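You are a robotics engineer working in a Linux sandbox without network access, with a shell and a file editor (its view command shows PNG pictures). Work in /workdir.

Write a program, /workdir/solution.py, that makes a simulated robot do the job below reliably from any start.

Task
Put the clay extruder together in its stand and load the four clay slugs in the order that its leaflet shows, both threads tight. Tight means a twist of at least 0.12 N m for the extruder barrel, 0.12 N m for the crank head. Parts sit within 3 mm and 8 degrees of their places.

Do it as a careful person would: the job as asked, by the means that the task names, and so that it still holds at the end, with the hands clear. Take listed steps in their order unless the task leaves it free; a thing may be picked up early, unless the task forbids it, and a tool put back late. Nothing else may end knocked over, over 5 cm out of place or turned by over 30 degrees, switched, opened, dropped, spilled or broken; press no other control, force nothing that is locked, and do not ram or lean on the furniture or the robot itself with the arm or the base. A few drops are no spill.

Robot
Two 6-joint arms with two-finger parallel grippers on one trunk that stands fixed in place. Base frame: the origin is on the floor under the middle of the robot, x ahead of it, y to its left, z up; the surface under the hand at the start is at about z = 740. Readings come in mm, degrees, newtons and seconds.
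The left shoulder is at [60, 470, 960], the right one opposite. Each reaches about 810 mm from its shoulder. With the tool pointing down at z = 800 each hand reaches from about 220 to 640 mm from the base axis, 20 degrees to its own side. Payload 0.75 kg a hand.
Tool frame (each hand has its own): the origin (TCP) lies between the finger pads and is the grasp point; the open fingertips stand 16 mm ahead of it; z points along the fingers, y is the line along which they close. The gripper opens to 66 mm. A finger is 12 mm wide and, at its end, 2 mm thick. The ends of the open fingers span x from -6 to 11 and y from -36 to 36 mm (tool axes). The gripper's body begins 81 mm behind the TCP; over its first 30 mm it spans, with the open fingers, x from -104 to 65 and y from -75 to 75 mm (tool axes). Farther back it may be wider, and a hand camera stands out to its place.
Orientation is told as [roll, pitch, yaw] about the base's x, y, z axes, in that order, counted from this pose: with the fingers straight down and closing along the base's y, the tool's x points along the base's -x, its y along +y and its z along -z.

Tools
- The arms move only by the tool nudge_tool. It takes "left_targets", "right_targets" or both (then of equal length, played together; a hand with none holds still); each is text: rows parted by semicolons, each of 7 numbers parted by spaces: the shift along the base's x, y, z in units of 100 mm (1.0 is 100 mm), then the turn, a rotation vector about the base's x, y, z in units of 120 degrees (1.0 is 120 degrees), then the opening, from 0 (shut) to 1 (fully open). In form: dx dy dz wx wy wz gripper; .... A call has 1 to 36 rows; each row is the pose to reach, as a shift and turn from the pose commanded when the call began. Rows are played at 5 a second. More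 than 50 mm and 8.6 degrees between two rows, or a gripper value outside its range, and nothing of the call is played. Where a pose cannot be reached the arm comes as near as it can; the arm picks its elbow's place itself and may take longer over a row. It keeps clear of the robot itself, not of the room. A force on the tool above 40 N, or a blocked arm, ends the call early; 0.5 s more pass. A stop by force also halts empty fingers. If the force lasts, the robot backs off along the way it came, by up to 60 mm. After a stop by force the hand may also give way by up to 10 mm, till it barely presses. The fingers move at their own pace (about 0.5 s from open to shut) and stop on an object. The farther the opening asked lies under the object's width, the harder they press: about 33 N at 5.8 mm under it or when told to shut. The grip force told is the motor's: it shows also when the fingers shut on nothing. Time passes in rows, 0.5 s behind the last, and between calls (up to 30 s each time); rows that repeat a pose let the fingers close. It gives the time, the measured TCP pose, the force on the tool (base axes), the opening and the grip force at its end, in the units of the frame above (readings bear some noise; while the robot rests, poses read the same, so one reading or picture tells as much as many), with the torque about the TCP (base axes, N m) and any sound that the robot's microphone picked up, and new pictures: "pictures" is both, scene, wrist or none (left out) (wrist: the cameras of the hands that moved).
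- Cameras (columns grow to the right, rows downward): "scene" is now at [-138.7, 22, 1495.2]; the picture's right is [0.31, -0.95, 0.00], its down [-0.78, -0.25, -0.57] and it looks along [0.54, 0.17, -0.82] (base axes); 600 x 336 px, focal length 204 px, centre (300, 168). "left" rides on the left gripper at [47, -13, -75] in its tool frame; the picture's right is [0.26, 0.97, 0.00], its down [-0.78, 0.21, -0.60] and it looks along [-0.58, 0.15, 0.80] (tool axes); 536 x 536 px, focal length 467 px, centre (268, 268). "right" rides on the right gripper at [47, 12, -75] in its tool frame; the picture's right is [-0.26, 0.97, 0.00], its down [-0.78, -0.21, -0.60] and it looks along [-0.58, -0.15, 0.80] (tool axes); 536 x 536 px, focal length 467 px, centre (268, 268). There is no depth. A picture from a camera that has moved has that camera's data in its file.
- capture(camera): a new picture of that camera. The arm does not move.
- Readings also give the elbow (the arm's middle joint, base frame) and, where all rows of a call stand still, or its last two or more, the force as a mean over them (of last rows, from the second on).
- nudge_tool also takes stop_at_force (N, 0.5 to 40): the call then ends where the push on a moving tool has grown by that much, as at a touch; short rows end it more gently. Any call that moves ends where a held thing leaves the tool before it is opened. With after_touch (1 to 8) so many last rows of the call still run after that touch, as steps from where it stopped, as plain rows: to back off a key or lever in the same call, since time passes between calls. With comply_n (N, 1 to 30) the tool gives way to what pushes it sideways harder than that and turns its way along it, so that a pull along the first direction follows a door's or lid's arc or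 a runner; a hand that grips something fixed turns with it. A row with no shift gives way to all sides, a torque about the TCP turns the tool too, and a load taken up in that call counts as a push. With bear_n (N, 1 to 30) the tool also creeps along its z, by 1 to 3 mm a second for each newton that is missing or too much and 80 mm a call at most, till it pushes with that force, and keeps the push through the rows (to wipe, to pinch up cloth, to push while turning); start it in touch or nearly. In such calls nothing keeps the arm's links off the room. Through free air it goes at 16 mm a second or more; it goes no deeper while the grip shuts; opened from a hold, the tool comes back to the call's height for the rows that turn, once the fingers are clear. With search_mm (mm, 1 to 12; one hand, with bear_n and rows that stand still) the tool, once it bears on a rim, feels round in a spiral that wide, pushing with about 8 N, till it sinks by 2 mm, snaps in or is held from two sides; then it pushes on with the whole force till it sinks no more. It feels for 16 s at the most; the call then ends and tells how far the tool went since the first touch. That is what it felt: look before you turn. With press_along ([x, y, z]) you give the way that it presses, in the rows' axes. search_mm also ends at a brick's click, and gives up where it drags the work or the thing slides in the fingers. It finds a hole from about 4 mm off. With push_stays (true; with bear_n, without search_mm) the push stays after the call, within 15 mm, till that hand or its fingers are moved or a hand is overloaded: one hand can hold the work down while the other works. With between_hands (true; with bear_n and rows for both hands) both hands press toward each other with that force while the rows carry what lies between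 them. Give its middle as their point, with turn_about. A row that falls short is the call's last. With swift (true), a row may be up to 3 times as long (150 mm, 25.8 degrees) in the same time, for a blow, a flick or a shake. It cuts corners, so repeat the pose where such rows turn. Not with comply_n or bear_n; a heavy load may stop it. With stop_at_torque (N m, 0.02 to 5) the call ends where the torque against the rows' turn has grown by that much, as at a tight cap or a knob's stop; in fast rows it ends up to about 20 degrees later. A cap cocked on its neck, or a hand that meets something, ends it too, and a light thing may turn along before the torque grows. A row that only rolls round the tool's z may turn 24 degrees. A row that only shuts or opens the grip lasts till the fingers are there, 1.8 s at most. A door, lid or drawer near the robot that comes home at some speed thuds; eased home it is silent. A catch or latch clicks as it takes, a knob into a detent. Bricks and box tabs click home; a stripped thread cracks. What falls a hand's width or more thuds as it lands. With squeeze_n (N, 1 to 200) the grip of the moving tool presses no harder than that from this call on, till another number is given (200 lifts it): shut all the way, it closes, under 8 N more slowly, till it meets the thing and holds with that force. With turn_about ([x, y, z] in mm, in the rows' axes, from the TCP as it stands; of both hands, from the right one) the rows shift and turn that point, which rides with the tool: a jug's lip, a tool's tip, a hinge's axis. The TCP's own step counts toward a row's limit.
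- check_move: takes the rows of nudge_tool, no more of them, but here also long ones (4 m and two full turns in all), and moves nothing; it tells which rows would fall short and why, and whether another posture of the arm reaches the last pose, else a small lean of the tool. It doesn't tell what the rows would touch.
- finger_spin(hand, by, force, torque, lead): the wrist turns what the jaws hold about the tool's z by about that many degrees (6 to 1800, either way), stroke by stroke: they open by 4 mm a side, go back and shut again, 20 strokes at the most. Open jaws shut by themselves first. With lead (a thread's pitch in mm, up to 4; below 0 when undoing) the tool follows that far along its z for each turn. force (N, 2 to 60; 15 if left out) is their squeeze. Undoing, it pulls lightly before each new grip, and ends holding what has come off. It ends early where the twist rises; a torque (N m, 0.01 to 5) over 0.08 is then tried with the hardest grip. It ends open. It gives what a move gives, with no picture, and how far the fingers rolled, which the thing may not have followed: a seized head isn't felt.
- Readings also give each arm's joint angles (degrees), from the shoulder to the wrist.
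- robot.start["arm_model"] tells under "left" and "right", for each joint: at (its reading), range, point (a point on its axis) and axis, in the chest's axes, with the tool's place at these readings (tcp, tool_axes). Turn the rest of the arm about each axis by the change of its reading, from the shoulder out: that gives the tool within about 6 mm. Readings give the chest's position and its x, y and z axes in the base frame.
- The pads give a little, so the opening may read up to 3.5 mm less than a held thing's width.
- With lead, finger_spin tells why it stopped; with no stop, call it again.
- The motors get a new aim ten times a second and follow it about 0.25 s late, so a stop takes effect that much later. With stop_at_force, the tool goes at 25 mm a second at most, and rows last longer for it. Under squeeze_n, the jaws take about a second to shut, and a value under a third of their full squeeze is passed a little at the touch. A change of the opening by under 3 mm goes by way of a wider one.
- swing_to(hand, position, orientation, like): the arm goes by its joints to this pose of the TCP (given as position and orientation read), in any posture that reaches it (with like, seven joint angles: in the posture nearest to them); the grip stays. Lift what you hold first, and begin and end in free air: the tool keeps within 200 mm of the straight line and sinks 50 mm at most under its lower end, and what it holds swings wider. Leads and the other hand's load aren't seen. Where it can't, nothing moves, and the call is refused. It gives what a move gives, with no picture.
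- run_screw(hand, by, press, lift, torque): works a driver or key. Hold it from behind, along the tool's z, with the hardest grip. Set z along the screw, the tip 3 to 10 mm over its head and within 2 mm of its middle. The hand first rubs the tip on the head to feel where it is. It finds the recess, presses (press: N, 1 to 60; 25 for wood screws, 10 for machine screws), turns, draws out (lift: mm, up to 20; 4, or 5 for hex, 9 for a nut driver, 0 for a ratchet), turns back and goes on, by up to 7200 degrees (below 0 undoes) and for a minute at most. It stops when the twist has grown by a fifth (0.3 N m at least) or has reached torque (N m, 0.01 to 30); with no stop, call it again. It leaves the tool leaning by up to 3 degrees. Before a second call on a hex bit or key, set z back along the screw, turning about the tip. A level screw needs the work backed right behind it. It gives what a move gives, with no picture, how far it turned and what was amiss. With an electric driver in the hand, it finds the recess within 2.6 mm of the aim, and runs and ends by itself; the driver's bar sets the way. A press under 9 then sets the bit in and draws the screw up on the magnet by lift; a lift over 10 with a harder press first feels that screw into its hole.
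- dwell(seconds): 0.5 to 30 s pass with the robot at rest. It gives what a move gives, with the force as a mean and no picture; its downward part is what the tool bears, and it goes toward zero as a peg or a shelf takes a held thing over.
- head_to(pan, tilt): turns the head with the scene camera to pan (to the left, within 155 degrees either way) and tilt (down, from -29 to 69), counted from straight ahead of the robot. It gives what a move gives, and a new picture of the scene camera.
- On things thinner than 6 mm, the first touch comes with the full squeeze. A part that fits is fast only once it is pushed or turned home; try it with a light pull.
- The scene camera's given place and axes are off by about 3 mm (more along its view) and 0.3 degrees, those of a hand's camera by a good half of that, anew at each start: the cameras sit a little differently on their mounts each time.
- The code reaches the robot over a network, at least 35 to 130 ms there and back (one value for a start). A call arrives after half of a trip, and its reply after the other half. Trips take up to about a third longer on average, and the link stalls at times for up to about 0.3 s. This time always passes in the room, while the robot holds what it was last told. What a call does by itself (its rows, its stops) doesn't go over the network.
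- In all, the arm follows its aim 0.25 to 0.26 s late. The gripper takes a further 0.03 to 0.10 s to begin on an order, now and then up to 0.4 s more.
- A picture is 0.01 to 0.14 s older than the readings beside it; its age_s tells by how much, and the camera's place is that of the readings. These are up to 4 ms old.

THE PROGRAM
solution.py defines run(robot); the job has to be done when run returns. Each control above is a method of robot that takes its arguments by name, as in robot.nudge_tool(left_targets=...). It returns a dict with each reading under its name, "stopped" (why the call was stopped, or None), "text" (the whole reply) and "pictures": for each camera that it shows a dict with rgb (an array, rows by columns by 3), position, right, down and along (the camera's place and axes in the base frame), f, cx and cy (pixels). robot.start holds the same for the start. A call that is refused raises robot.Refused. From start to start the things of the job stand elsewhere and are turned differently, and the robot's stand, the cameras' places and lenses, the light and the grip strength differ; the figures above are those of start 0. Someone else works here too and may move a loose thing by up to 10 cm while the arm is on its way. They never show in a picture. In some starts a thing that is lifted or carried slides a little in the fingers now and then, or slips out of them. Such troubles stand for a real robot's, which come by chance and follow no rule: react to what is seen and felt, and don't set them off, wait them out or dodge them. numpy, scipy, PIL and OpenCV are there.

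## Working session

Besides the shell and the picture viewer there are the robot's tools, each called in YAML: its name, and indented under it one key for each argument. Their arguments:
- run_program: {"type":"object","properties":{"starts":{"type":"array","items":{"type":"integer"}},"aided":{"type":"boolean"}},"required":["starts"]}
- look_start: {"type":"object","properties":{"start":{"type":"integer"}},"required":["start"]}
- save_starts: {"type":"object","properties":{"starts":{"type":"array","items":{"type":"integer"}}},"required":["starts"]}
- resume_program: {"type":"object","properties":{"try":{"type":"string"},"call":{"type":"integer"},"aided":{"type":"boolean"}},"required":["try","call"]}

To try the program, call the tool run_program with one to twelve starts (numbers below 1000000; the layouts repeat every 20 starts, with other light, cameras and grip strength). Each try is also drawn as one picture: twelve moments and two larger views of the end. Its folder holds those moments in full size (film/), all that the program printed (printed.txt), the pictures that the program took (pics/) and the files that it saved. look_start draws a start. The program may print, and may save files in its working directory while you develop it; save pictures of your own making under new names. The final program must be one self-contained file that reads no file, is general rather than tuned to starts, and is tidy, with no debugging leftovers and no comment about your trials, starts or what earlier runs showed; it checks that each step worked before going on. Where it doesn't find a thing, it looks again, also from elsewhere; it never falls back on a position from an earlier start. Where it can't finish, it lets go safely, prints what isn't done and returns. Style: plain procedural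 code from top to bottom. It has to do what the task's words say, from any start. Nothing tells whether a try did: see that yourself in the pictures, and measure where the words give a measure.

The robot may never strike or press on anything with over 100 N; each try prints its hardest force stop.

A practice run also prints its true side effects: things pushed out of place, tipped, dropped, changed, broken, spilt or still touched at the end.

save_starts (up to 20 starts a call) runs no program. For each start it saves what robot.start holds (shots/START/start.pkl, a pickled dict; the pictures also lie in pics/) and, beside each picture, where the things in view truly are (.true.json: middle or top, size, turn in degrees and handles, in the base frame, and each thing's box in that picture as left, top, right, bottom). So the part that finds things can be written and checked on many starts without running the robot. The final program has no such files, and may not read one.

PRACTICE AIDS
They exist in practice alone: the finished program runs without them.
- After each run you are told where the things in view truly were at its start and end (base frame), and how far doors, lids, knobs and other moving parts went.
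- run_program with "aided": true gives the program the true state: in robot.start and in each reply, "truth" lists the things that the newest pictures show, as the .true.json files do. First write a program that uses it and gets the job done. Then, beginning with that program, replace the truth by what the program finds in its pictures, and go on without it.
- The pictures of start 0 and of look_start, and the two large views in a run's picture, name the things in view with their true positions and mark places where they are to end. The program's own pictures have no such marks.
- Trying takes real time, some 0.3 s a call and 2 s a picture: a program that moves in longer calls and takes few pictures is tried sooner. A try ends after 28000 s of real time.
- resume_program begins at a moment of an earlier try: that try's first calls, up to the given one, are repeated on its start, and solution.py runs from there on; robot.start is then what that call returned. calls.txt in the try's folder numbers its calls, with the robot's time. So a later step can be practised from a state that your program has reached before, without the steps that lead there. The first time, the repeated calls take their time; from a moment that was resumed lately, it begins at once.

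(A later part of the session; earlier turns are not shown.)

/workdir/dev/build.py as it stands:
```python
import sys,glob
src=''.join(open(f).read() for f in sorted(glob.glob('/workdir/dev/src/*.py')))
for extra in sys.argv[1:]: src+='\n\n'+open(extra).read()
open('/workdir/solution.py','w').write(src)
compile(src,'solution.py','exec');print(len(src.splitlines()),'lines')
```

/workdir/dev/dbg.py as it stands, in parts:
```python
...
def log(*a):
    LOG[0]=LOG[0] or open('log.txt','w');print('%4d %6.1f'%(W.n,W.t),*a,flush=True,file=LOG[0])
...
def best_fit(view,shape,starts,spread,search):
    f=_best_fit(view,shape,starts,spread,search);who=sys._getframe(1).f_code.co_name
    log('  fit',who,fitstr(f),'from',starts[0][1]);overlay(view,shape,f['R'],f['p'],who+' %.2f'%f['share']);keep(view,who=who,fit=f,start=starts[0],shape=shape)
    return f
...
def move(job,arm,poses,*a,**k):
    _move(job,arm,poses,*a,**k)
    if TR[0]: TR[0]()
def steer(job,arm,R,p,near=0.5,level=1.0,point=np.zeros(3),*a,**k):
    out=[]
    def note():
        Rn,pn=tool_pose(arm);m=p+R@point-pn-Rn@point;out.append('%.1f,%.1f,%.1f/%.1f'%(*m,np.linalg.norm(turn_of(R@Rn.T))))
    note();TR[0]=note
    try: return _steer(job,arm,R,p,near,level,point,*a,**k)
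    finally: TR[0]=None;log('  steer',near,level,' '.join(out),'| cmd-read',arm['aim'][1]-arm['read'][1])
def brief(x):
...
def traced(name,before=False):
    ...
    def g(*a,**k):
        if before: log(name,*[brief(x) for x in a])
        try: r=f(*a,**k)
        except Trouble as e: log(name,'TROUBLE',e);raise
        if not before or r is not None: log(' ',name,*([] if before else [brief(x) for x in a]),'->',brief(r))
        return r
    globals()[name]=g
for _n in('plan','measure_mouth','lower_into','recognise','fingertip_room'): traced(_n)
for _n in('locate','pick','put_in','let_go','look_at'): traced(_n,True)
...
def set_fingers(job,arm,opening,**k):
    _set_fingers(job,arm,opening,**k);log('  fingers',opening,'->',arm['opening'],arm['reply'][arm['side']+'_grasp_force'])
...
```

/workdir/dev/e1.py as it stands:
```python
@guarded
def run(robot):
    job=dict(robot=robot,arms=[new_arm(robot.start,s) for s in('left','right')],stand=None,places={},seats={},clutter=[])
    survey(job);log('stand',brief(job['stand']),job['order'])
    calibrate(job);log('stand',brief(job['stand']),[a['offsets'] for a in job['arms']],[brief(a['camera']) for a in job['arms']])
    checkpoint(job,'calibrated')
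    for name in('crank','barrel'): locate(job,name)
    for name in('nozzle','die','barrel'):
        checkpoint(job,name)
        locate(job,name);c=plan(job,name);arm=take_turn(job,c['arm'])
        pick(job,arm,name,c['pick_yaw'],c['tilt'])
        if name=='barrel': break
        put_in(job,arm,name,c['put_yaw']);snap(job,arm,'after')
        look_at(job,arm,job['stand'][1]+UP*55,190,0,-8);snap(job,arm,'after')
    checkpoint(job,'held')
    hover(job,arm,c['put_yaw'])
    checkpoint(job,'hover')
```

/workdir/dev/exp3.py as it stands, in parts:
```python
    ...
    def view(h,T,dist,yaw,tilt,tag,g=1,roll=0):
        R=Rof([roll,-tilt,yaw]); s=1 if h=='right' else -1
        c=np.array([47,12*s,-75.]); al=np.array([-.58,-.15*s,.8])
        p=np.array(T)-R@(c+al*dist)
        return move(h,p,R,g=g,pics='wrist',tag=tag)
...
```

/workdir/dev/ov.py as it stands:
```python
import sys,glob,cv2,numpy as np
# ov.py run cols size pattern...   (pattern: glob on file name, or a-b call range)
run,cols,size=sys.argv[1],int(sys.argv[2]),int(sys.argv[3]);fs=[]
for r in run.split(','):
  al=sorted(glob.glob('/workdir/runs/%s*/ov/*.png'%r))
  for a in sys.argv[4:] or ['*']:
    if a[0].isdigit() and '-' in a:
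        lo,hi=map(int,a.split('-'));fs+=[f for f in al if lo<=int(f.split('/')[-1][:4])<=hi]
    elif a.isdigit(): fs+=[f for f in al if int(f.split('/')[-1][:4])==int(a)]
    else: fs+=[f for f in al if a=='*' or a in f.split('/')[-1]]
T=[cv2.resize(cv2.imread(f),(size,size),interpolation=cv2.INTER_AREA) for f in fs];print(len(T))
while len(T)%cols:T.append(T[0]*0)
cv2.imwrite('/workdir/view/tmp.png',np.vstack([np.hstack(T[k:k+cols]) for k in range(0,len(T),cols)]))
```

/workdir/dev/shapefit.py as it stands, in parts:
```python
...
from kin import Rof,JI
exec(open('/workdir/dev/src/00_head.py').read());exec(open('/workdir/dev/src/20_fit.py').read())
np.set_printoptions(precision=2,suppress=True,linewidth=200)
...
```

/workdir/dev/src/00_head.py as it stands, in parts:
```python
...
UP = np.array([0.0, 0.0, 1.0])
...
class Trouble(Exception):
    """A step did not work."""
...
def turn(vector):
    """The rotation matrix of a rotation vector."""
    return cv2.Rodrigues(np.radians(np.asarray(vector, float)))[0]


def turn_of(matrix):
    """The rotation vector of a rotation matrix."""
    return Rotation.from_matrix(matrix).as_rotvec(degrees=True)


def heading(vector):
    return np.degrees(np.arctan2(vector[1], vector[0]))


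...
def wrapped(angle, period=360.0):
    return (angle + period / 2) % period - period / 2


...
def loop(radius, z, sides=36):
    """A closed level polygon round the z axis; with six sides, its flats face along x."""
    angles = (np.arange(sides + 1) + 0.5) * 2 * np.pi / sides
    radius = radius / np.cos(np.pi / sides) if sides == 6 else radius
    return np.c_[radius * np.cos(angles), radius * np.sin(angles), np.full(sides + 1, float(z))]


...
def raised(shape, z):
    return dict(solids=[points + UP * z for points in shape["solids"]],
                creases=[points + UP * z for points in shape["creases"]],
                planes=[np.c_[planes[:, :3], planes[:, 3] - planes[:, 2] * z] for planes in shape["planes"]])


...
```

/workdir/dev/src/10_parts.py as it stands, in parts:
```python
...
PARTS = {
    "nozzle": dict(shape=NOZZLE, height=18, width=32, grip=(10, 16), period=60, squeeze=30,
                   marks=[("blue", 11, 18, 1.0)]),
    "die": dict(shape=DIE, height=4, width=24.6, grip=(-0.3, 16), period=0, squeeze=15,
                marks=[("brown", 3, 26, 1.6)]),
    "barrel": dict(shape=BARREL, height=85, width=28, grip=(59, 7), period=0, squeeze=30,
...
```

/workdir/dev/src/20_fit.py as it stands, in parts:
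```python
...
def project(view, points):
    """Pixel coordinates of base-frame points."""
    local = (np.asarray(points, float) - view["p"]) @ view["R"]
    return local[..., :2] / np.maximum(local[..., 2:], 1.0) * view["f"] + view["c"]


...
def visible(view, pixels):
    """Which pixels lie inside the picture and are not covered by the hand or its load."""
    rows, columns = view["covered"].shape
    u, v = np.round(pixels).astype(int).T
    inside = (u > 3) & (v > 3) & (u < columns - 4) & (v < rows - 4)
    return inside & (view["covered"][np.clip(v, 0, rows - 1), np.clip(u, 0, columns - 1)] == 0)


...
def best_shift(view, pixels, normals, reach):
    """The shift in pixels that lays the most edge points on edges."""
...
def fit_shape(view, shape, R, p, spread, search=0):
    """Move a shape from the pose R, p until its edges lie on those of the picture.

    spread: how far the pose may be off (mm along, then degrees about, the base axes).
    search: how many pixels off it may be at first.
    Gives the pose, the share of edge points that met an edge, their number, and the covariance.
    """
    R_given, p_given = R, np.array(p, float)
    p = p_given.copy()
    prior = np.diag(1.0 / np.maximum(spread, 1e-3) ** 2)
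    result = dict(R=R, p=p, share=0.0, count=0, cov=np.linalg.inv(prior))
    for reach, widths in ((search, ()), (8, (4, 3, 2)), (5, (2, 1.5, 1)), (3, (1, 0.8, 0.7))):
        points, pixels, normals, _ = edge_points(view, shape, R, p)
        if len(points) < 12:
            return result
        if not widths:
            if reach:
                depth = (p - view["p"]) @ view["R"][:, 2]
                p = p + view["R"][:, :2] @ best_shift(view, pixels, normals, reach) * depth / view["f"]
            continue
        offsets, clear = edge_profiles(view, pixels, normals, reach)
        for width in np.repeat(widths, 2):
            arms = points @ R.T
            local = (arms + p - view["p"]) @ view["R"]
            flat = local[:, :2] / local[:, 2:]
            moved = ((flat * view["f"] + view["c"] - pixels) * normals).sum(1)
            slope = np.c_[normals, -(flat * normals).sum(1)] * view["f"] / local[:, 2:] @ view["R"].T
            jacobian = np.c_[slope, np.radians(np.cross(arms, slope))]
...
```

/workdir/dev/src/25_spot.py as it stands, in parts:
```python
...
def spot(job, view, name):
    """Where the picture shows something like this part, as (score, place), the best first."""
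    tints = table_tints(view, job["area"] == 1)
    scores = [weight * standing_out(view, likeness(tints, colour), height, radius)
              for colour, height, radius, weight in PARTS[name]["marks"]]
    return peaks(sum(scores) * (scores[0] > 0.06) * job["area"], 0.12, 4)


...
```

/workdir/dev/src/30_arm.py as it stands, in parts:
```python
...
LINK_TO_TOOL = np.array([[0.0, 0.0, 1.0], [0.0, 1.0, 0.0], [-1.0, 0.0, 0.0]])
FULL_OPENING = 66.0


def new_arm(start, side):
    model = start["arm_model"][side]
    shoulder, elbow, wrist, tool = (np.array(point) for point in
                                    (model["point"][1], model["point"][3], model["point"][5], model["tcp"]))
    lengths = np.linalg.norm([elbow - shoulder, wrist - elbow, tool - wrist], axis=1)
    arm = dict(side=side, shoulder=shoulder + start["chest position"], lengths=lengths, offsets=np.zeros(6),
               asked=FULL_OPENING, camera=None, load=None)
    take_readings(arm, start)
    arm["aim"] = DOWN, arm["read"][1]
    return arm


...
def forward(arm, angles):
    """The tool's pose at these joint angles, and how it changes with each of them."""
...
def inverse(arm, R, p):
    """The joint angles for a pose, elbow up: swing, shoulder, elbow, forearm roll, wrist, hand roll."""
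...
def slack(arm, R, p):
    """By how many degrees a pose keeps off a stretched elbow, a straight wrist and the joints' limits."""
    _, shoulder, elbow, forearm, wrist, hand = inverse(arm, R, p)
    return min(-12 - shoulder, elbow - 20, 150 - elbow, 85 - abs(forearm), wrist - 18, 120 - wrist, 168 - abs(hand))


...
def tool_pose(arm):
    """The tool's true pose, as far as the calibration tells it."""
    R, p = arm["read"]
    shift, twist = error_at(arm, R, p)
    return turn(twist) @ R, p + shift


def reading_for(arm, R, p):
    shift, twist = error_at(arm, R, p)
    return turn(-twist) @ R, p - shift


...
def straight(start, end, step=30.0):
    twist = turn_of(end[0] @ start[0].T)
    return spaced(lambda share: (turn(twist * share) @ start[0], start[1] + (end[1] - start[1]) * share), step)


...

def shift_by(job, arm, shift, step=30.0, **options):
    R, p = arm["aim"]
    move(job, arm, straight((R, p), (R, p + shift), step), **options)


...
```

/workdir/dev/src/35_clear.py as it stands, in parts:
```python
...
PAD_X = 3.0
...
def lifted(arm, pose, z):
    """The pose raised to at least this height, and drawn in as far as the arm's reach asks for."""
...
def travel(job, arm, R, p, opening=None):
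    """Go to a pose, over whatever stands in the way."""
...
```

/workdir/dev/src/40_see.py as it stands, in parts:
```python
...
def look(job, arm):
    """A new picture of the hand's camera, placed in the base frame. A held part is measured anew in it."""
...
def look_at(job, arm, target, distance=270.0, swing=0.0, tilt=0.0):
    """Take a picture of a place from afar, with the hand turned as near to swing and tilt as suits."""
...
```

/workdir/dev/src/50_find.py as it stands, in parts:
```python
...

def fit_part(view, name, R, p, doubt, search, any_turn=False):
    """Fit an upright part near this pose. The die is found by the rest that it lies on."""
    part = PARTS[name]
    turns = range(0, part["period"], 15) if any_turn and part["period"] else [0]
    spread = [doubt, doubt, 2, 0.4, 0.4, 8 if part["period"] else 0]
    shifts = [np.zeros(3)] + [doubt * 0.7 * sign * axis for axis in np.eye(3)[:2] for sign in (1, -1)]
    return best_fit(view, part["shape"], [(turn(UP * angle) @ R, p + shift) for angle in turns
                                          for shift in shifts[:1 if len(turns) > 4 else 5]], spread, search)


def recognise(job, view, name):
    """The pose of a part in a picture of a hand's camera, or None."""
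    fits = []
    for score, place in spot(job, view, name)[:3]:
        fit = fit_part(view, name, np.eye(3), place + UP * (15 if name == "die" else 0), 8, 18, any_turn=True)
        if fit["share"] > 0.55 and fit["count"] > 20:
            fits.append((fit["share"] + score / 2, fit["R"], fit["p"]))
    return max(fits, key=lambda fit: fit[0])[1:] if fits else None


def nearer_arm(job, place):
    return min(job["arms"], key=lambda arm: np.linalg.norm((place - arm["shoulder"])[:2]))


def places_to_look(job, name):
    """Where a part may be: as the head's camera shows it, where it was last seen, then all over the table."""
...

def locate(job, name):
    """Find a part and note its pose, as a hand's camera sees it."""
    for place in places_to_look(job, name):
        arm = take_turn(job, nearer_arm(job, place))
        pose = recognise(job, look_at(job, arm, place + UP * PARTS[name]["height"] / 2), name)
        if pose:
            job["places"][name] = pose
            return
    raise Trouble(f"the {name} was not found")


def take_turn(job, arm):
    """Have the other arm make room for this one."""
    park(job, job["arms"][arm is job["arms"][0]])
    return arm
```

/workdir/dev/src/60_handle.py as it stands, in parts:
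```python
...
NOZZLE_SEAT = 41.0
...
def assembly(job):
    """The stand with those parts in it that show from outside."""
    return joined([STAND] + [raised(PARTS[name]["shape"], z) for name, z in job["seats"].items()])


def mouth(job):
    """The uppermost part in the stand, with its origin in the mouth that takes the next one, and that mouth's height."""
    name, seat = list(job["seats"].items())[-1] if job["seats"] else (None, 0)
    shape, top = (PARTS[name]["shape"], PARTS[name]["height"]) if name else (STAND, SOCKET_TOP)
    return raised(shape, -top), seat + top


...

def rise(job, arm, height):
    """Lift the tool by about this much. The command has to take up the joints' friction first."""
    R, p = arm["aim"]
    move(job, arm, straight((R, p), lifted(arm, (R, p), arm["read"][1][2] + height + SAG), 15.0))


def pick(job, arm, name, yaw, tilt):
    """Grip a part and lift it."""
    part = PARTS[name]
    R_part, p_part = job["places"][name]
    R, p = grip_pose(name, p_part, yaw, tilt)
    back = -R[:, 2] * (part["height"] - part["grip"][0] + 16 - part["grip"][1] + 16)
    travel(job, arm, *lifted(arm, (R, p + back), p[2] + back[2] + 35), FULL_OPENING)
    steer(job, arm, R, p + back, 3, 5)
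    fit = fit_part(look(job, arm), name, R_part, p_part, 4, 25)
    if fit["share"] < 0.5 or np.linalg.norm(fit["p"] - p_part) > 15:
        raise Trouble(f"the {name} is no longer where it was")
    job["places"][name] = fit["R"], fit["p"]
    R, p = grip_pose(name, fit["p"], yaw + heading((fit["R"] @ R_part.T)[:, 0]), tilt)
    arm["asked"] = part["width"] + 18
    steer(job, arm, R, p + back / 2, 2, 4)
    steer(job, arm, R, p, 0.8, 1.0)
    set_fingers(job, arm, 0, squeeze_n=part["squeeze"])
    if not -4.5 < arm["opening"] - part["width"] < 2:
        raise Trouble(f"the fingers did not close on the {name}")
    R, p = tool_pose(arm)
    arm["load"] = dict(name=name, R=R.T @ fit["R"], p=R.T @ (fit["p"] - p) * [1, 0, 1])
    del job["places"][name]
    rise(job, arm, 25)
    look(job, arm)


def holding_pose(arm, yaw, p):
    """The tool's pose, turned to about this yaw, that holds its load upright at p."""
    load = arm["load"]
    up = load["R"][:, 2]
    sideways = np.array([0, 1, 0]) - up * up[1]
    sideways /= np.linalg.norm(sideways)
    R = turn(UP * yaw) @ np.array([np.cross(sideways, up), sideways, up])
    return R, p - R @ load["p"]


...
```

```bash
cd /workdir && python3 - <<'E'
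p='/workdir/dev/src/30_arm.py';s=open(p).read()
i=s.index('def shift_by')
s=s[:i]+'''def joints_for(arm, R, p):
    """The joint readings at which the tool truly has this pose."""
    return inverse(arm, *reading_for(arm, R, p))


def current_lead(arm):
    """How far the command lies ahead of the joints."""
    return inverse(arm, *arm["aim"]) - inverse(arm, *arm["read"])


def commands(arm, way, lead, press=0.0):
    """The poses to command so that the joints go through these readings and the tool presses down so hard (N).

    The command has to lead the joints. The shoulder's friction asks for the most, by its direction and load.
    """
    last, lead, poses = inverse(arm, *arm["read"]), lead.copy(), [arm["aim"]]
    for angles in way:
        R, p, jacobian = forward(arm, angles)
        lever = np.linalg.norm((p - 100 * R[:, 2] - arm["shoulder"])[:2])
        before = lead[1]
        if angles[1] > last[1] + 0.03:
            lead[1] = max(lead[1], 2.3 - 0.0039 * lever)
        if angles[1] < last[1] - 0.03:
            lead[1] = min(lead[1], 1.4 - 0.0062 * lever)
        extra = lead - press * np.degrees(jacobian[2]) / 1000 / STIFFNESS
        for stop in [last, angles] if abs(lead[1] - before) > 1 and len(poses) == 1 else [angles]:
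            poses += straight(poses[-1], forward(arm, stop + extra)[:2], 45.0)
        last = angles
    return poses[1:]


def glide(job, arm, R, p, step=12.0, lead=None, press=0.0):
    """Move the tool straight to a pose."""
    way = [joints_for(arm, *pose) for pose in straight(tool_pose(arm), (R, p), step)]
    move(job, arm, commands(arm, way, current_lead(arm) if lead is None else lead, press))


def steer(job, arm, R, p, near=0.6, level=1.0, point=np.zeros(3), tries=9):
    """Move the tool to a pose in free air, and correct it till it is there.

    A point of the tool's frame has to come within `near` sideways and `level` in height.
    The last bit is left to the joints that have little friction.
    """
    light = [0, 3, 4, 5]
    for _ in range(tries):
        R_now, p_now = tool_pose(arm)
        miss, twist = p + R @ point - p_now - R_now @ point, turn_of(R @ R_now.T)
        aside = np.linalg.norm(miss[:2])
        if abs(miss[2]) > level or aside > near + 2.5 or np.linalg.norm(twist) > max(near, 1.0):
            glide(job, arm, R, p + UP * np.clip(-0.25 * miss[2], 0, 3))
        elif aside > near:
            angles = inverse(arm, *arm["read"])
            jacobian = forward(arm, angles)[2]
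            jacobian[:3] += np.radians(np.cross(jacobian[3:].T, R_now @ point)).T
            weights = np.array([1, 1, 0.2, 0.4, 0.4, 0.4])
            angles[light] += 0.8 * np.linalg.lstsq(jacobian[:, light] * weights[:, None], np.r_[miss, twist] * weights)[0]
            move(job, arm, commands(arm, [angles], current_lead(arm)))
        else:
            break
    arm["lead"] = current_lead(arm)
'''
s=s.replace('FULL_OPENING = 66.0\n','STIFFNESS = np.array([1.4, 1.4, 2.5, 0.5, 0.7, 0.17])  # of the joints, in N m a degree\nFULL_OPENING = 66.0\n')
s=s.replace('asked=FULL_OPENING, camera=None, load=None)','lead=np.zeros(6), asked=FULL_OPENING, camera=None, load=None)')
s=s.replace('np.r_[miss, twist] * weights)[0]','np.r_[miss, twist] * weights,\n                                                   rcond=None)[0]')
open(p,'w').write(s)

p='/workdir/dev/src/20_fit.py';s=open(p).read()
s=s.replace('''                depth = (p - view["p"]) @ view["R"][:, 2]
                p = p + view["R"][:, :2] @ best_shift(view, pixels, normals, reach) * depth / view["f"]
''','''                middle = R @ points.mean(0) + p
                slope = (project(view, middle + np.diag(spread[:3])) - project(view, middle)).T
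                p = p + spread[:3] * (np.linalg.pinv(slope) @ best_shift(view, pixels, normals, reach))
''')
s=s.replace('''    prior = np.diag(1.0 / np.maximum(spread, 1e-3) ** 2)
''','''    spread = np.maximum(spread, 1e-3)
    prior = np.diag(1.0 / spread ** 2)
''')
open(p,'w').write(s)

p='/workdir/dev/src/50_find.py';s=open(p).read()
i=s.index('def fit_part');j=s.index('def nearer_arm')
s=s[:i]+'''def fit_part(view, name, R, p, doubt, search, any_turn=False):
    """Fit an upright part near this pose. Its place is least sure along the line of sight."""
    part = PARTS[name]
    turns = range(0, part["period"], 15) if any_turn and part["period"] else [0]
    away = turn(UP * heading(p - view["p"]))[:, 0]
    shifts = (0, -1, 1, -2, 2) if len(turns) == 1 else (0, -1, 1)
    starts = [(turn(UP * angle) @ R, p + shift * doubt * away) for angle in turns for shift in shifts]
    return best_fit(view, part["shape"], starts, [doubt, doubt, 2.5, 0.5, 0.5, 8 if part["period"] else 0], search)


def recognise(job, view, name):
    """The pose of a part in a picture of a hand's camera, or None."""
    fits = []
    for score, place in spot(job, view, name)[:3]:
        fit = fit_part(view, name, np.eye(3), place + UP * (15 if name == "die" else 0), 9, 16, any_turn=True)
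        if fit["share"] > 0.6 and fit["count"] > 20:
            fits.append((fit["share"] + score / 2, fit["R"], fit["p"]))
    return max(fits, key=lambda fit: fit[0])[1:] if fits else None


'''+s[j:]
i=s.index('def locate');j=s.index('def take_turn')
s=s[:i]+'''def locate(job, name):
    """Find a part and note its pose, as a hand's camera sees it in the middle of its picture."""
    for place in places_to_look(job, name):
        for _ in range(2):
            arm = take_turn(job, nearer_arm(job, place))
            pose = recognise(job, look_at(job, arm, place + UP * PARTS[name]["height"] / 2), name)
            if not pose:
                break
            if np.linalg.norm(pose[1] - place) < 45:
                job["places"][name] = pose
                return
            place = pose[1]
    raise Trouble(f"the {name} was not found")


'''+s[j:]
open(p,'w').write(s)

p='/workdir/dev/src/60_handle.py';s=open(p).read()
i=s.index('def rise');j=s.index('def pick')
s=s[:i]+'''def rise(job, arm, height):
    """Lift the tool straight up, with no more pressing."""
    pose = tool_pose(arm)
    glide(job, arm, *lifted(arm, pose, pose[1][2] + height), lead=arm["lead"])


'''+s[j:]
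i=s.index('def holding_pose')
s=s[:i]+'''def holding_pose(arm, R, p):
    """The tool's pose that holds its load at p, upright in the frame R, with the pads closing along that frame's y."""
    load = arm["load"]
    up = load["R"][:, 2]
    sideways = np.array([0, 1, 0]) - up * up[1]
    sideways /= np.linalg.norm(sideways)
    R_tool = R @ np.array([np.cross(sideways, up), sideways, up])
    return R_tool, p - R_tool @ load["p"]


def measure_mouth(job, view):
    """The pose of the stand's uppermost mouth as this picture shows it."""
    top, height = mouth(job)
    R, p = job["stand"][0], job["stand"][1] + UP * height
    shifts = [np.zeros(3)] + [3 * sign * axis for axis in np.eye(3) for sign in (1, -1)]
    whole = best_fit(view, raised(assembly(job), -height), [(R, p + shift) for shift in shifts], [3, 3, 3, 1, 1, 1.5], 16)
    fit = fit_shape(view, top, whole["R"], whole["p"], [1, 1, 0.5, 0, 0, 1.5])
    if fit["share"] < 0.45 or fit["count"] < 20:
        raise Trouble("the extruder doesn't show as it should")
    return fit["R"], fit["p"]


def hover(job, arm, yaw):
    """Bring the load over the mouth, as little to one side as lets the camera see it, and measure both."""
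    entry = job["stand"][1] + UP * mouth(job)[1]
    rim = entry + loop(15, 0)
    choices = []
    for x, y in itertools.product(range(-30, 31, 5), repeat=2):
        R, p = holding_pose(arm, turn(UP * yaw), entry + turn(UP * yaw) @ [x, y, 16])
        seen = visible(arm["view"], project(arm["view"], (rim - p) @ R)).mean()
        choices.append((min(seen, 0.85) - np.hypot(x, y) / 70 + min(slack(arm, R, p) - 3, 0) / 10, R, p))
    _, R, p = max(choices, key=lambda choice: choice[0])
    travel(job, arm, *lifted(arm, (R, p), p[2] + 35))
    steer(job, arm, R, p, 2.5, 4)
    return measure_mouth(job, look(job, arm))


def load_place(arm):
    R, p = tool_pose(arm)
    return p + R @ arm["load"]["p"]


def lower_into(job, arm, R, entry, depth, hardest=8.0):
    """Set the load into the mouth, down to this depth, pressing where it needs to. Gives how deep it got."""
    foot = arm["load"]["p"]
    steer(job, arm, *holding_pose(arm, R, entry + R[:, 2] * 9), 1.5, 3, foot)
    steer(job, arm, *holding_pose(arm, R, entry + R[:, 2] * max(2.5, -depth)), 0.6, 1.3, foot)
    R_tool, press = tool_pose(arm)[0], 0.0
    while press <= hardest and load_place(arm)[2] > entry[2] - depth + 0.8:
        before = load_place(arm)[2]
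        place = entry + R[:, 2] * max(before - entry[2] - 2.5, -depth)
        glide(job, arm, R_tool, place - R_tool @ foot, lead=arm["lead"], press=press)
        if before - load_place(arm)[2] < 0.7:
            press += max(0.5, press)
    return entry[2] - load_place(arm)[2]


def let_go(job, arm):
    """Stop pressing, open the fingers and draw the hand up, clear of what it held."""
    part = PARTS[arm["load"]["name"]]
    glide(job, arm, *tool_pose(arm), lead=arm["lead"] - [0, 0.5, 0, 0, 0, 0])
    arm["load"] = None
    set_fingers(job, arm, part["width"] + 14, squeeze_n=200)
    rise(job, arm, part["height"] - part["grip"][0] + 25)


def fingertip_room(arm):
    """How far the load's foot sticks out under the lowest corner of the fingertips."""
    load = arm["load"]
    return min((np.array([x, 0, 16]) - load["p"]) @ load["R"][:, 2] for x in (PAD_X - 6, PAD_X + 6))


def put_in(job, arm, name, yaw):
    """Put a part that needs no screwing into the mouth."""
    R_mouth, entry = hover(job, arm, yaw)
    R = R_mouth @ turn(UP * (yaw - heading(R_mouth[:, 0])))
    if name == "nozzle":
        held = R_mouth.T @ holding_pose(arm, R, entry)[0] @ arm["load"]["R"]
        R = R @ turn(-UP * wrapped(heading(held[:, 0]), 60))
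    depth = fingertip_room(arm) - 1.5
    if lower_into(job, arm, R, entry, depth) < depth - 2:
        raise Trouble(f"the {name} did not go in")
    let_go(job, arm)
    if name == "nozzle":
        job["seats"][name] = NOZZLE_SEAT
'''
open(p,'w').write(s)
p='/workdir/dev/dbg.py';s=open(p).read()
s=s.replace("'| cmd-read',arm['aim'][1]-arm['read'][1])","'| lead',current_lead(arm))")
s=s.replace("for _n in('plan',",'''_lower_into=lower_into
def lower_into(job,arm,R,entry,*a,**k):
    global glide
    g=glide;out=[]
    def glide(job,arm,*b,**kk):
        g(job,arm,*b,**kk)
        if 'press' in kk: out.append('%g:%.1f,%.1f,%.1f'%(kk['press'],*(load_place(arm)-entry)))
    try: return _lower_into(job,arm,R,entry,*a,**k)
    finally: glide=g;log('  down',' '.join(out))
_rise=rise
def rise(job,arm,h):
    p=tool_pose(arm)[1];_rise(job,arm,h);log('  rise',h,tool_pose(arm)[1]-p)
for _n in('plan',''')
s=s.replace("        if not before or r is not None:","        if not before:")
open(p,'w').write(s)
E
python3 dev/build.py dev/dbg.py dev/e1.py
```

```text
1188 lines
```

run_program:
  starts: [11,0,2]

```text
start 11: the program ran to its end; ended at 241 s after 139 calls; force stops 0; side effects: ex barrel is still touched; picture: runs/012_start11/film.png
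truly, at the start (base frame, mm): extruder nozzle middle [492.0, -127.0, 749.0], turned -9.0 degrees; die disc middle [311.0, -198.0, 757.0], turned -105.0 degrees; purple clay slug middle [279.0, 29.0, 747.0], turned 128.0 degrees; pink clay slug middle [298.0, 93.0, 747.0], turned 103.0 degrees; brass piston middle [490.0, -177.0, 748.0], turned -103.0 degrees; extruder barrel middle [417.0, 118.0, 783.0], turned -132.0 degrees; crank head middle [489.0, 43.0, 779.0], turned -140.0 degrees; die rest middle [311.0, -198.0, 747.0], turned -105.0 degrees; extruder stand middle [375.0, -65.0, 765.0], turned -90.0 degrees; label middle [343.0, 273.0, 802.0], turned -90.0 degrees; round yellow stone middle [380.0, -385.0, 745.0], turned -105.0 degrees; oval teal stone middle [315.0, -385.0, 745.0], turned -90.0 degrees; extruder leaflet middle [666.0, -114.0, 873.0], turned -96.0 degrees; label stand middle [345.0, 273.0, 771.0], turned -90.0 degrees; purple teardrop stone middle [348.0, -434.0, 745.0], turned -115.0 degrees; square pink stone middle [415.0, -432.0, 745.0], turned -80.0 degrees
truly, at the end (base frame, mm): extruder nozzle middle [375.0, -65.0, 791.0], turned -91.0 degrees; die disc middle [375.0, -65.0, 788.0], turned -102.0 degrees; black clay slug middle [231.0, -101.0, 747.0], turned 128.0 degrees; extruder barrel middle [349.0, -82.0, 854.0], turned -149.0 degrees; crank head middle [489.0, 43.0, 779.0], turned -140.0 degrees; extruder stand middle [375.0, -65.0, 765.0], turned -90.0 degrees; die rest middle [311.0, -198.0, 747.0], turned -105.0 degrees; purple teardrop stone middle [348.0, -434.0, 745.0], turned -115.0 degrees; small daisy stone middle [280.0, -432.0, 745.0], turned -70.0 degrees; square pink stone middle [415.0, -432.0, 745.0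], turned -80.0 degrees; round yellow stone middle [380.0, -385.0, 745.0], turned -105.0 degrees; brass necklace middle [344.0, -590.0, 753.0], turned -90.0 degrees; setting pad middle [345.0, -590.0, 745.0], turned -90.0 degrees; extruder leaflet middle [666.0, -114.0, 873.0], turned -96.0 degrees; necklace leaflet middle [614.0, -590.0, 873.0], turned -90.0 degrees; label middle [343.0, 273.0, 802.0], turned -90.0 degrees
truly, parts that move: pink mailer right back ear turns from 90 (shut) to 0 (open) degrees: 0 at the start, 0 to 0 on the way, 0 at the end; pink mailer right outer wall turns from 90 (shut) to 0 (open) degrees: -0 at the start, -0 to -0 on the way, -0 at the end; pink mailer back wall turns from 90 (shut) to 0 (open) degrees: -0 at the start, -0 to -0 on the way, -0 at the end; pink mailer right inner wall turns from 90 (shut) to 0 (open) degrees: -0 at the start, -0 to -0 on the way, -0 at the end; pink mailer right front ear turns from 90 (shut) to 0 (open) degrees: -0 at the start, -0 to -0 on the way, -0 at the end; pink mailer right lid wing turns from 90 (shut) to 0 (open) degrees: 0 at the start, 0 to 0 on the way, 0 at the end; pink mailer right wall top turns from 90 (shut) to 0 (open) degrees: -0 at the start, -0 to -0 on the way, -0 at the end

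start 0: the program ran to its end; ended at 242 s after 141 calls; force stops 0; side effects: ex barrel is still touched; picture: runs/012_start0/film.png
truly, at the start (base frame, mm): extruder nozzle middle [539.0, 13.0, 749.0], turned 169.0 degrees; die disc middle [497.0, -235.0, 757.0], turned -88.0 degrees; purple clay slug middle [379.0, -153.0, 747.0], turned -7.0 degrees; white clay slug middle [370.0, 121.0, 747.0], turned -46.0 degrees; black clay slug middle [413.0, 156.0, 747.0], turned -100.0 degrees; extruder barrel middle [552.0, -161.0, 783.0], turned -97.0 degrees; crank head middle [485.0, 137.0, 779.0], turned 54.0 degrees; extruder stand middle [425.0, -15.0, 765.0], turned -90.0 degrees; label middle [393.0, 323.0, 802.0], turned -90.0 degrees; die rest middle [497.0, -235.0, 747.0], turned -88.0 degrees; oval teal stone middle [365.0, -335.0, 745.0], turned -90.0 degrees; label stand middle [395.0, 323.0, 771.0], turned -90.0 degrees; small daisy stone middle [330.0, -382.0, 745.0], turned -70.0 degrees; purple teardrop stone middle [398.0, -384.0, 745.0], turned -115.0 degrees; pink mailer right inner wall middle [343.0, 413.0, 741.0], turned to -0.0 degrees (shut 90.0, open 0.0); extruder leaflet middle [696.0, 1.0, 873.0], turned -93.0 degrees
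truly, at the end (base frame, mm): extruder nozzle middle [425.0, -15.0, 791.0], turned 150.0 degrees; die disc middle [425.0, -15.0, 788.0], turned -6.0 degrees; black clay slug middle [413.0, 156.0, 747.0], turned -100.0 degrees; extruder barrel middle [427.0, -14.0, 859.0], turned -85.0 degrees; crank head middle [485.0, 136.0, 779.0], turned 55.0 degrees; extruder stand middle [425.0, -15.0, 765.0], turned -90.0 degrees; label middle [393.0, 323.0, 802.0], turned -90.0 degrees; pink mailer right outer wall middle [343.0, 475.0, 741.0], turned to -0.0 degrees (shut 90.0, open 0.0); pink mailer right inner wall middle [343.0, 413.0, 741.0], turned to -0.0 degrees (shut 90.0, open 0.0); extruder leaflet middle [696.0, 1.0, 873.0], turned -93.0 degrees; die rest middle [497.0, -235.0, 747.0], turned -88.0 degrees; pink mailer right front ear middle [265.0, 484.0, 741.0], turned to -0.0 degrees (shut 90.0, open 0.0); pink mailer right back ear middle [421.0, 484.0, 741.0], turned to 0.0 degrees (shut 90.0, open 0.0); label stand middle [395.0, 323.0, 771.0], turned -90.0 degrees; pink mailer middle [343.0, 585.0, 741.0], turned -90.0 degrees; pink mailer front wall middle [263.0, 585.0, 741.0], turned to 0.0 degrees (shut 90.0, open 0.0)
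truly, parts that move: pink mailer right inner wall turns from 90 (shut) to 0 (open) degrees: -0 at the start, -0 to -0 on the way, -0 at the end; pink mailer right outer wall turns from 90 (shut) to 0 (open) degrees: -0 at the start, -0 to -0 on the way, -0 at the end; pink mailer right front ear turns from 90 (shut) to 0 (open) degrees: -0 at the start, -0 to -0 on the way, -0 at the end; pink mailer right back ear turns from 90 (shut) to 0 (open) degrees: 0 at the start, 0 to 0 on the way, 0 at the end; pink mailer front wall turns from 90 (shut) to 0 (open) degrees: 0 at the start, 0 to 0 on the way, 0 at the end; pink mailer back wall turns from 90 (shut) to 0 (open) degrees: -0 at the start, -0 to -0 on the way, -0 at the end; pink mailer right lid wing turns from 90 (shut) to 0 (open) degrees: 0 at the start, 0 to 0 on the way, 0 at the end

start 2: the program ran to its end; ended at 241 s after 144 calls; force stops 0; side effects: ex barrel is still touched; ex barrel does not stay where it was left; picture: runs/012_start2/film.png
truly, at the start (base frame, mm): extruder nozzle middle [534.0, 231.0, 749.0], turned -48.0 degrees; die disc middle [573.0, -113.0, 757.0], turned -110.0 degrees; purple clay slug middle [424.0, 252.0, 747.0], turned -28.0 degrees; white clay slug middle [453.0, 204.0, 747.0], turned -113.0 degrees; pink clay slug middle [302.0, 240.0, 747.0], turned -122.0 degrees; black clay slug middle [385.0, 292.0, 747.0], turned 3.0 degrees; brass piston middle [413.0, -71.0, 748.0], turned 168.0 degrees; extruder barrel middle [351.0, -195.0, 783.0], turned 142.0 degrees; crank head middle [350.0, 110.0, 779.0], turned -121.0 degrees; label middle [443.0, 423.0, 802.0], turned -90.0 degrees; label stand middle [445.0, 423.0, 771.0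], turned -90.0 degrees; extruder stand middle [475.0, 85.0, 765.0], turned -90.0 degrees; pink mailer right inner wall middle [393.0, 513.0, 741.0], turned to -0.0 degrees (shut 90.0, open 0.0); die rest middle [573.0, -113.0, 747.0], turned -110.0 degrees; pink mailer right wall top middle [393.0, 544.0, 741.0], turned to -0.0 degrees (shut 90.0, open 0.0); small daisy stone middle [380.0, -282.0, 745.0], turned -70.0 degrees
truly, at the end (base frame, mm): extruder nozzle middle [475.0, 85.0, 791.0], turned -90.0 degrees; die disc middle [474.0, 85.0, 788.0], turned -119.0 degrees; purple clay slug middle [424.0, 252.0, 747.0], turned -28.0 degrees; white clay slug middle [453.0, 204.0, 747.0], turned -113.0 degrees; pink clay slug middle [302.0, 240.0, 747.0], turned -122.0 degrees; black clay slug middle [385.0, 292.0, 747.0], turned 3.0 degrees; brass piston middle [413.0, -71.0, 748.0], turned 168.0 degrees; extruder barrel middle [477.0, 89.0, 853.0], turned 111.0 degrees; crank head middle [350.0, 110.0, 779.0], turned -121.0 degrees; extruder stand middle [475.0, 85.0, 765.0], turned -90.0 degrees; label middle [443.0, 423.0, 802.0], turned -90.0 degrees; die rest middle [572.0, -114.0, 747.0], turned -110.0 degrees; extruder leaflet middle [730.0, 16.0, 873.0], turned -88.0 degrees; label stand middle [445.0, 423.0, 771.0], turned -90.0 degrees; pink mailer right inner wall middle [393.0, 513.0, 741.0], turned to -0.0 degrees (shut 90.0, open 0.0); pink mailer right wall top middle [393.0, 544.0, 741.0], turned to -0.0 degrees (shut 90.0, open 0.0)
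truly, parts that move: pink mailer right inner wall turns from 90 (shut) to 0 (open) degrees: -0 at the start, -0 to -0 on the way, -0 at the end; pink mailer right wall top turns from 90 (shut) to 0 (open) degrees: -0 at the start, -0 to -0 on the way, -0 at the end; pink mailer right front ear turns from 90 (shut) to 0 (open) degrees: -0 at the start, -0 to -0 on the way, -0 at the end; pink mailer right outer wall turns from 90 (shut) to 0 (open) degrees: -0 at the start, -0 to -0 on the way, -0 at the end
EXC Trouble("the extruder doesn't show as it should")
```

```bash
cd /workdir && cat > dev/lg.sh <<'E'
#!/bin/bash
# lg.sh run from to : compact log
awk -v a=${2:-0} -v b=${3:-99999} '$1+0>=a && $1+0<=b' /workdir/runs/$1*/log.txt | grep -v 'look_at\|fit calibrate\|fit fit_part\|^  File\|^    [a-zA-Z~^]\|recognise\|^ *[~^]*$' | sed -e 's/ sd \[[^]]*\]//; s/ from \[[^]]*\]//; s/| lead.*//; s/  */ /g; s/\[ /[/g; s/ \]/]/g' | cut -c1-${W:-250}
E
chmod +x dev/lg.sh; dev/lg.sh 012_start2 25; dev/lg.sh 012_start0 36 | grep 'steer\|down\|rise\|plan'; python3 dev/ov.py 012_start2 6 256 60-150
```

```text
 25 72.5 stand (R[-0.1 -0.1 0.3] [471.3 87.8 739.8]) [array([1.6, -0.7, 0.8, -3.2, 1.7, -0.8]), array([-0.9, 0.1, -1.3, 2.7, 3.1, -1.4])] ['(R[-31.1 -24.1 72.3] [46.8 -12.3 -75.4])', '(R[-25.7 -33.2 100.9] [46.6 11.8 -76.2])']
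 25 72.5 CHECKPOINT calibrated
 25 72.5 locate crank
 28 78.3 locate barrel
 32 90.3 CHECKPOINT nozzle
 32 90.3 locate nozzle
 36 99.3 plan nozzle -> {arm=left tilt=0 pick_yaw=13.64 put_yaw=-29.74 comfort=9.55}
 36 99.3 pick left nozzle 13.64 0
 38 103.9 steer 3 5 5.8,-3.3,-34.9/0.7 0.2,-0.4,-3.2/0.3 
 41 107.4 steer 2 4 1.1,0.6,-13.2/1.5 -3.5,1.6,-5.5/1.1 -0.7,-1.5,-0.7/0.4 
 48 113.9 steer 0.8 1.0 -0.7,-1.5,-12.7/0.4 1.3,-2.2,-2.8/0.4 1.2,-3.2,1.8/0.7 -0.1,-1.3,2.3/0.3 -1.3,-0.5,0.2/0.2 -2.1,0.1,-1.8/0.4 -1.8,0.9,-1.7/0.5 0.7,-0.0,-0.8/0.4 
 49 115.7 fingers 0 -> 31.0 30.5
 50 117.2 rise 25 [-0.3 0.1 22.4]
 51 118.1 fit measure_load share 0.96 n 272 p [1.4 0.1 16.4] r [-46.9 173.8 -0.1]
 51 118.1 put_in left nozzle -29.74
 53 122.6 steer 2.5 4 4.5,-7.8,-33.9/0.5 1.8,-1.5,-2.0/0.9 
 54 123.5 fit measure_load share 0.95 n 273 p [1.5 0.1 16.4] r [-46.9 173.8 -0.2]
 54 123.5 fit measure_mouth share 0.83 n 420 p [472.6 88.3 792.8] r [-0.1 -0.1 0.2]
 54 123.5 measure_mouth -> (R[-0.1 -0.1 0.2] [472.6 88.3 792.9])
 54 123.5 fingertip_room left -> 10.36
 56 126.6 steer 1.5 3 -9.1,17.5,-6.7/1.0 -3.5,4.3,-5.2/1.0 -0.4,-1.1,-0.4/0.1 
 65 135.1 steer 0.6 1.3 -0.4,-1.1,-6.9/0.1 1.2,-2.8,-2.2/0.3 -0.2,-1.4,-0.5/0.1 -1.0,-0.6,0.6/0.1 0.1,0.8,0.7/0.2 0.0,0.9,0.7/0.2 0.7,1.7,1.4/0.2 -0.8,-0.3,-1.3/0.2 -1.2,-0.9,-1.5/0.3 -0.2,-0.7,-0.4/0.3 
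 72 141.1 down 0:-0.6,1.3,2.3 0.5:0.9,0.1,1.0 0.5:0.6,0.3,-0.4 0.5:0.4,0.6,-2.3 0.5:0.5,0.3,-2.4 1:-0.8,0.4,-6.0 1:-0.7,0.5,-8.7
 72 141.1 lower_into left R[-0.1 -0.2 -29.6] [472.6 88.3 792.9] 8.86 -> 8.68
 72 141.1 let_go left
 74 143.2 fingers 46 -> 46.0 0.0
 75 144.9 rise 33 [-0.8 0.9 31.7]
 79 149.4 CHECKPOINT die
 79 149.4 locate die
 83 159.4 plan die -> {arm=right tilt=36 pick_yaw=65.29 put_yaw=53.60 comfort=9.67}
 83 159.4 pick right die 65.29 36
 85 164.7 steer 3 5 1.8,-0.7,-43.4/1.0 0.6,2.5,-2.3/0.6 
 88 167.5 steer 2 4 3.7,9.0,-3.3/0.5 3.0,4.5,5.1/1.2 -1.3,0.3,1.0/0.2 
 93 171.7 steer 0.8 1.0 1.2,5.7,-7.2/0.2 1.1,0.6,-0.6/0.4 0.4,-0.6,-1.1/0.4 -0.7,-1.4,-1.3/0.2 -1.4,-2.2,-1.4/0.5 -0.5,0.4,0.6/0.4 
 94 173.6 fingers 0 -> 23.6 13.9
 95 175.2 rise 25 [0.8 -1. 28.5]
 96 176.0 fit measure_load share 0.93 n 68 p [0.9 -0. 16.2] r [79.7 -125.7 -24.9]
 96 176.0 put_in right die 53.60
 99 181.4 steer 2.5 4 1.3,3.6,-35.3/1.2 -2.5,-1.2,-9.3/0.6 -0.9,0.7,-1.7/0.5 
 100 182.3 fit measure_load share 0.96 n 68 p [0.9 -0. 16.3] r [79.5 -125.3 -25.2]
 100 182.3 fit measure_mouth share 0.79 n 613 p [472.4 85.8 802.1] r [-0.8 0.3 0.2]
 100 182.3 measure_mouth -> (R[-0.8 0.3 -0.1] [472. 86.2 803.2])
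 100 182.3 fingertip_room right -> -4.74
 101 184.0 steer 1.5 3 0.1,-0.7,-3.5/0.6 1.0,-0.4,0.1/0.1 
 110 192.1 steer 0.6 1.3 1.0,-0.4,-2.7/0.1 1.1,0.8,1.1/0.4 0.8,0.9,1.1/0.3 -1.0,-0.5,0.7/0.2 -1.8,-0.8,0.2/0.4 -1.7,0.4,1.4/0.5 -1.2,1.1,-2.4/0.6 -0.4,0.1,-3.5/0.3 -1.5,-2.3,-4.5/0.8 -0.9,-0.6,-2.5/0.3 
 111 192.9 down 0:-0.1,-1.0,4.8
 111 192.9 lower_into right R[-0.6 0.6 53.6] [472. 86.2 803.2] -6.24 -> -4.84
 111 192.9 let_go right
 113 195.1 fingers 38.6 -> 38.4 0.1
 114 196.8 rise 29.3 [1.4 -1.7 30.6]
 118 201.5 CHECKPOINT barrel
 118 201.5 locate barrel
 122 211.6 plan barrel -> {arm=right tilt=36 pick_yaw=84.34 put_yaw=53.60 comfort=9.56}
 122 211.6 pick right barrel 84.34 36
 125 218.4 steer 3 5 1.4,-0.4,-47.5/1.0 1.3,4.2,-2.4/0.7 0.2,1.6,-0.6/1.2 
 128 221.7 steer 2 4 6.9,20.6,-17.2/1.2 5.9,4.2,2.3/1.3 0.4,-0.1,1.6/0.4 
 137 229.9 steer 0.8 1.0 1.9,14.8,-19.0/0.4 1.1,2.2,-1.5/0.8 -1.4,-0.5,0.8/0.5 0.4,-1.0,0.9/0.3 -0.1,-0.8,0.7/0.4 -0.1,-0.9,0.6/0.4 0.0,0.1,1.2/0.6 -2.9,-0.8,-6.7/0.7 -2.1,-1.2,-5.8/0.5 -1.0,-1.5,-3.8/0.4 
 138 231.1 fingers 0 -> 28.4 30.8
 139 232.6 rise 25 [-1.5 0.2 27.6]
 140 233.5 fit measure_load share 0.93 n 273 p [6.3 0.2 10.3] r [101. -112. -31.7]
 140 233.5 CHECKPOINT held
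 143 239.9 steer 2.5 4 4.7,8.1,-35.1/1.5 -2.4,-0.2,-7.7/0.8 -0.5,-0.4,-0.4/0.2 
 144 240.7 fit measure_load share 0.92 n 274 p [6.5 0.2 10.4] r [101. -111.7 -31.9]
 144 240.7 fit measure_mouth share 0.99 n 32 p [472. 85.3 800.5] r [-0.6 -0.4 0.2]
 144 240.7 measure_mouth TROUBLE the extruder doesn't show as it should
 144 240.7 Traceback (most recent call last):
 36 106.7 plan nozzle -> {arm=left tilt=40 pick_yaw=-70.50 put_yaw=-89.13 comfort=9.46}
 38 112.2 steer 3 5 4.1,-0.5,-34.0/1.6 -0.1,-1.7,-3.7/0.3 
 41 115.2 steer 2 4 -0.0,-12.9,-9.7/0.2 1.4,-2.6,-0.7/0.4 -0.4,-0.8,-0.9/0.6 
 47 120.6 steer 0.8 1.0 2.1,-8.1,-10.1/0.6 -0.7,-0.0,-2.9/0.8 1.2,2.7,-1.2/0.4 -0.6,2.8,-3.4/0.4 -1.6,2.6,-4.4/0.6 -1.1,0.5,-2.2/0.1 0.1,-0.7,-0.1/0.4 
 49 123.0 rise 25 [1.4 0.9 21.6]
 54 129.0 steer 2.5 4 1.6,-4.9,-9.3/3.0 2.7,0.1,-0.9/0.7 3.3,-0.0,0.4/0.7 0.9,-0.3,0.6/0.4 
 57 132.3 steer 1.5 3 -2.7,1.7,-3.1/1.2 -1.6,2.6,-2.2/0.7 -1.0,0.3,0.1/0.3 
 66 139.8 steer 0.6 1.3 -1.1,0.3,-6.4/0.3 -0.5,-1.0,-1.5/0.3 0.3,-1.3,1.2/0.6 0.8,-0.5,1.9/0.3 0.7,-0.8,2.1/0.3 0.4,-1.0,1.8/0.3 1.4,0.4,1.1/0.2 1.2,0.5,0.7/0.1 0.4,2.0,-0.8/0.7 0.3,1.6,-0.6/0.5 
 71 144.9 down 0:-0.7,-0.2,1.6 0:0.2,1.3,-1.4 0:0.4,0.8,-1.8 0.5:-0.0,0.7,-2.2 1:0.1,0.1,-3.7
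 74 149.0 rise 33 [0.2 3.5 29.]
 82 164.2 plan die -> {arm=right tilt=4 pick_yaw=-31.22 put_yaw=51.66 comfort=9.33}
 84 169.8 steer 3 5 5.9,0.5,-38.1/0.8 -2.3,0.5,-4.2/0.3 
 87 173.0 steer 2 4 -2.6,-2.3,-12.4/0.3 -2.2,-1.9,-5.4/0.5 0.3,-0.2,-1.5/0.2 
 94 179.2 steer 0.8 1.0 0.9,-0.6,-11.6/0.2 1.8,0.7,-1.1/0.2 2.8,1.6,2.1/0.6 -0.9,0.6,-2.1/0.4 -1.9,-0.1,-3.5/0.5 -1.8,-0.5,-3.2/0.5 -1.2,-0.8,-2.0/0.3 -0.0,-0.2,0.9/0.2 
 96 182.6 rise 25 [-0.6 -0.1 25.]
 101 191.6 steer 2.5 4 4.6,7.2,-35.0/1.2 -1.3,-0.8,-4.6/0.8 1.1,1.4,4.1/0.6 -0.5,-0.8,-1.7/0.2 
 103 194.4 steer 1.5 3 -10.4,-13.3,-8.0/0.9 0.6,-1.2,-1.9/0.6 
 107 198.0 steer 0.6 1.3 0.6,-1.2,-3.8/0.6 1.4,2.1,0.4/0.5 0.4,-0.4,1.4/0.3 1.5,-0.0,0.8/0.1 0.2,0.1,-0.7/0.1 
 107 198.0 down 
 110 201.7 rise 29.3 [0.2 -3.4 26.8]
 118 215.8 plan barrel -> {arm=right tilt=8 pick_yaw=32.77 put_yaw=51.66 comfort=10.00}
 121 221.2 steer 3 5 1.2,4.0,-34.3/1.2 -2.3,-2.2,-4.0/0.4 -0.4,-0.3,0.4/0.3 
 125 225.2 steer 2 4 3.8,1.3,-23.8/0.3 4.7,0.8,2.2/1.4 0.3,-3.2,2.6/0.5 -0.1,-0.8,2.9/0.3 
 134 233.1 steer 0.8 1.0 2.9,1.2,-22.3/0.3 2.1,3.0,-1.1/0.6 0.0,1.8,0.2/0.4 -1.3,1.0,0.2/0.2 -1.1,0.5,0.0/0.2 -0.4,-0.8,0.1/0.1 -0.6,-0.7,1.4/0.2 0.3,-0.4,1.3/0.2 0.2,-1.3,-0.2/0.2 0.5,-1.2,-0.4/0.2 
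 136 235.5 rise 25 [-1.8 -1.5 20.]
 140 241.1 steer 2.5 4 4.6,7.2,-7.7/3.2 -0.7,-0.9,-5.4/0.4 -0.8,-0.3,-3.8/0.5 
16
```

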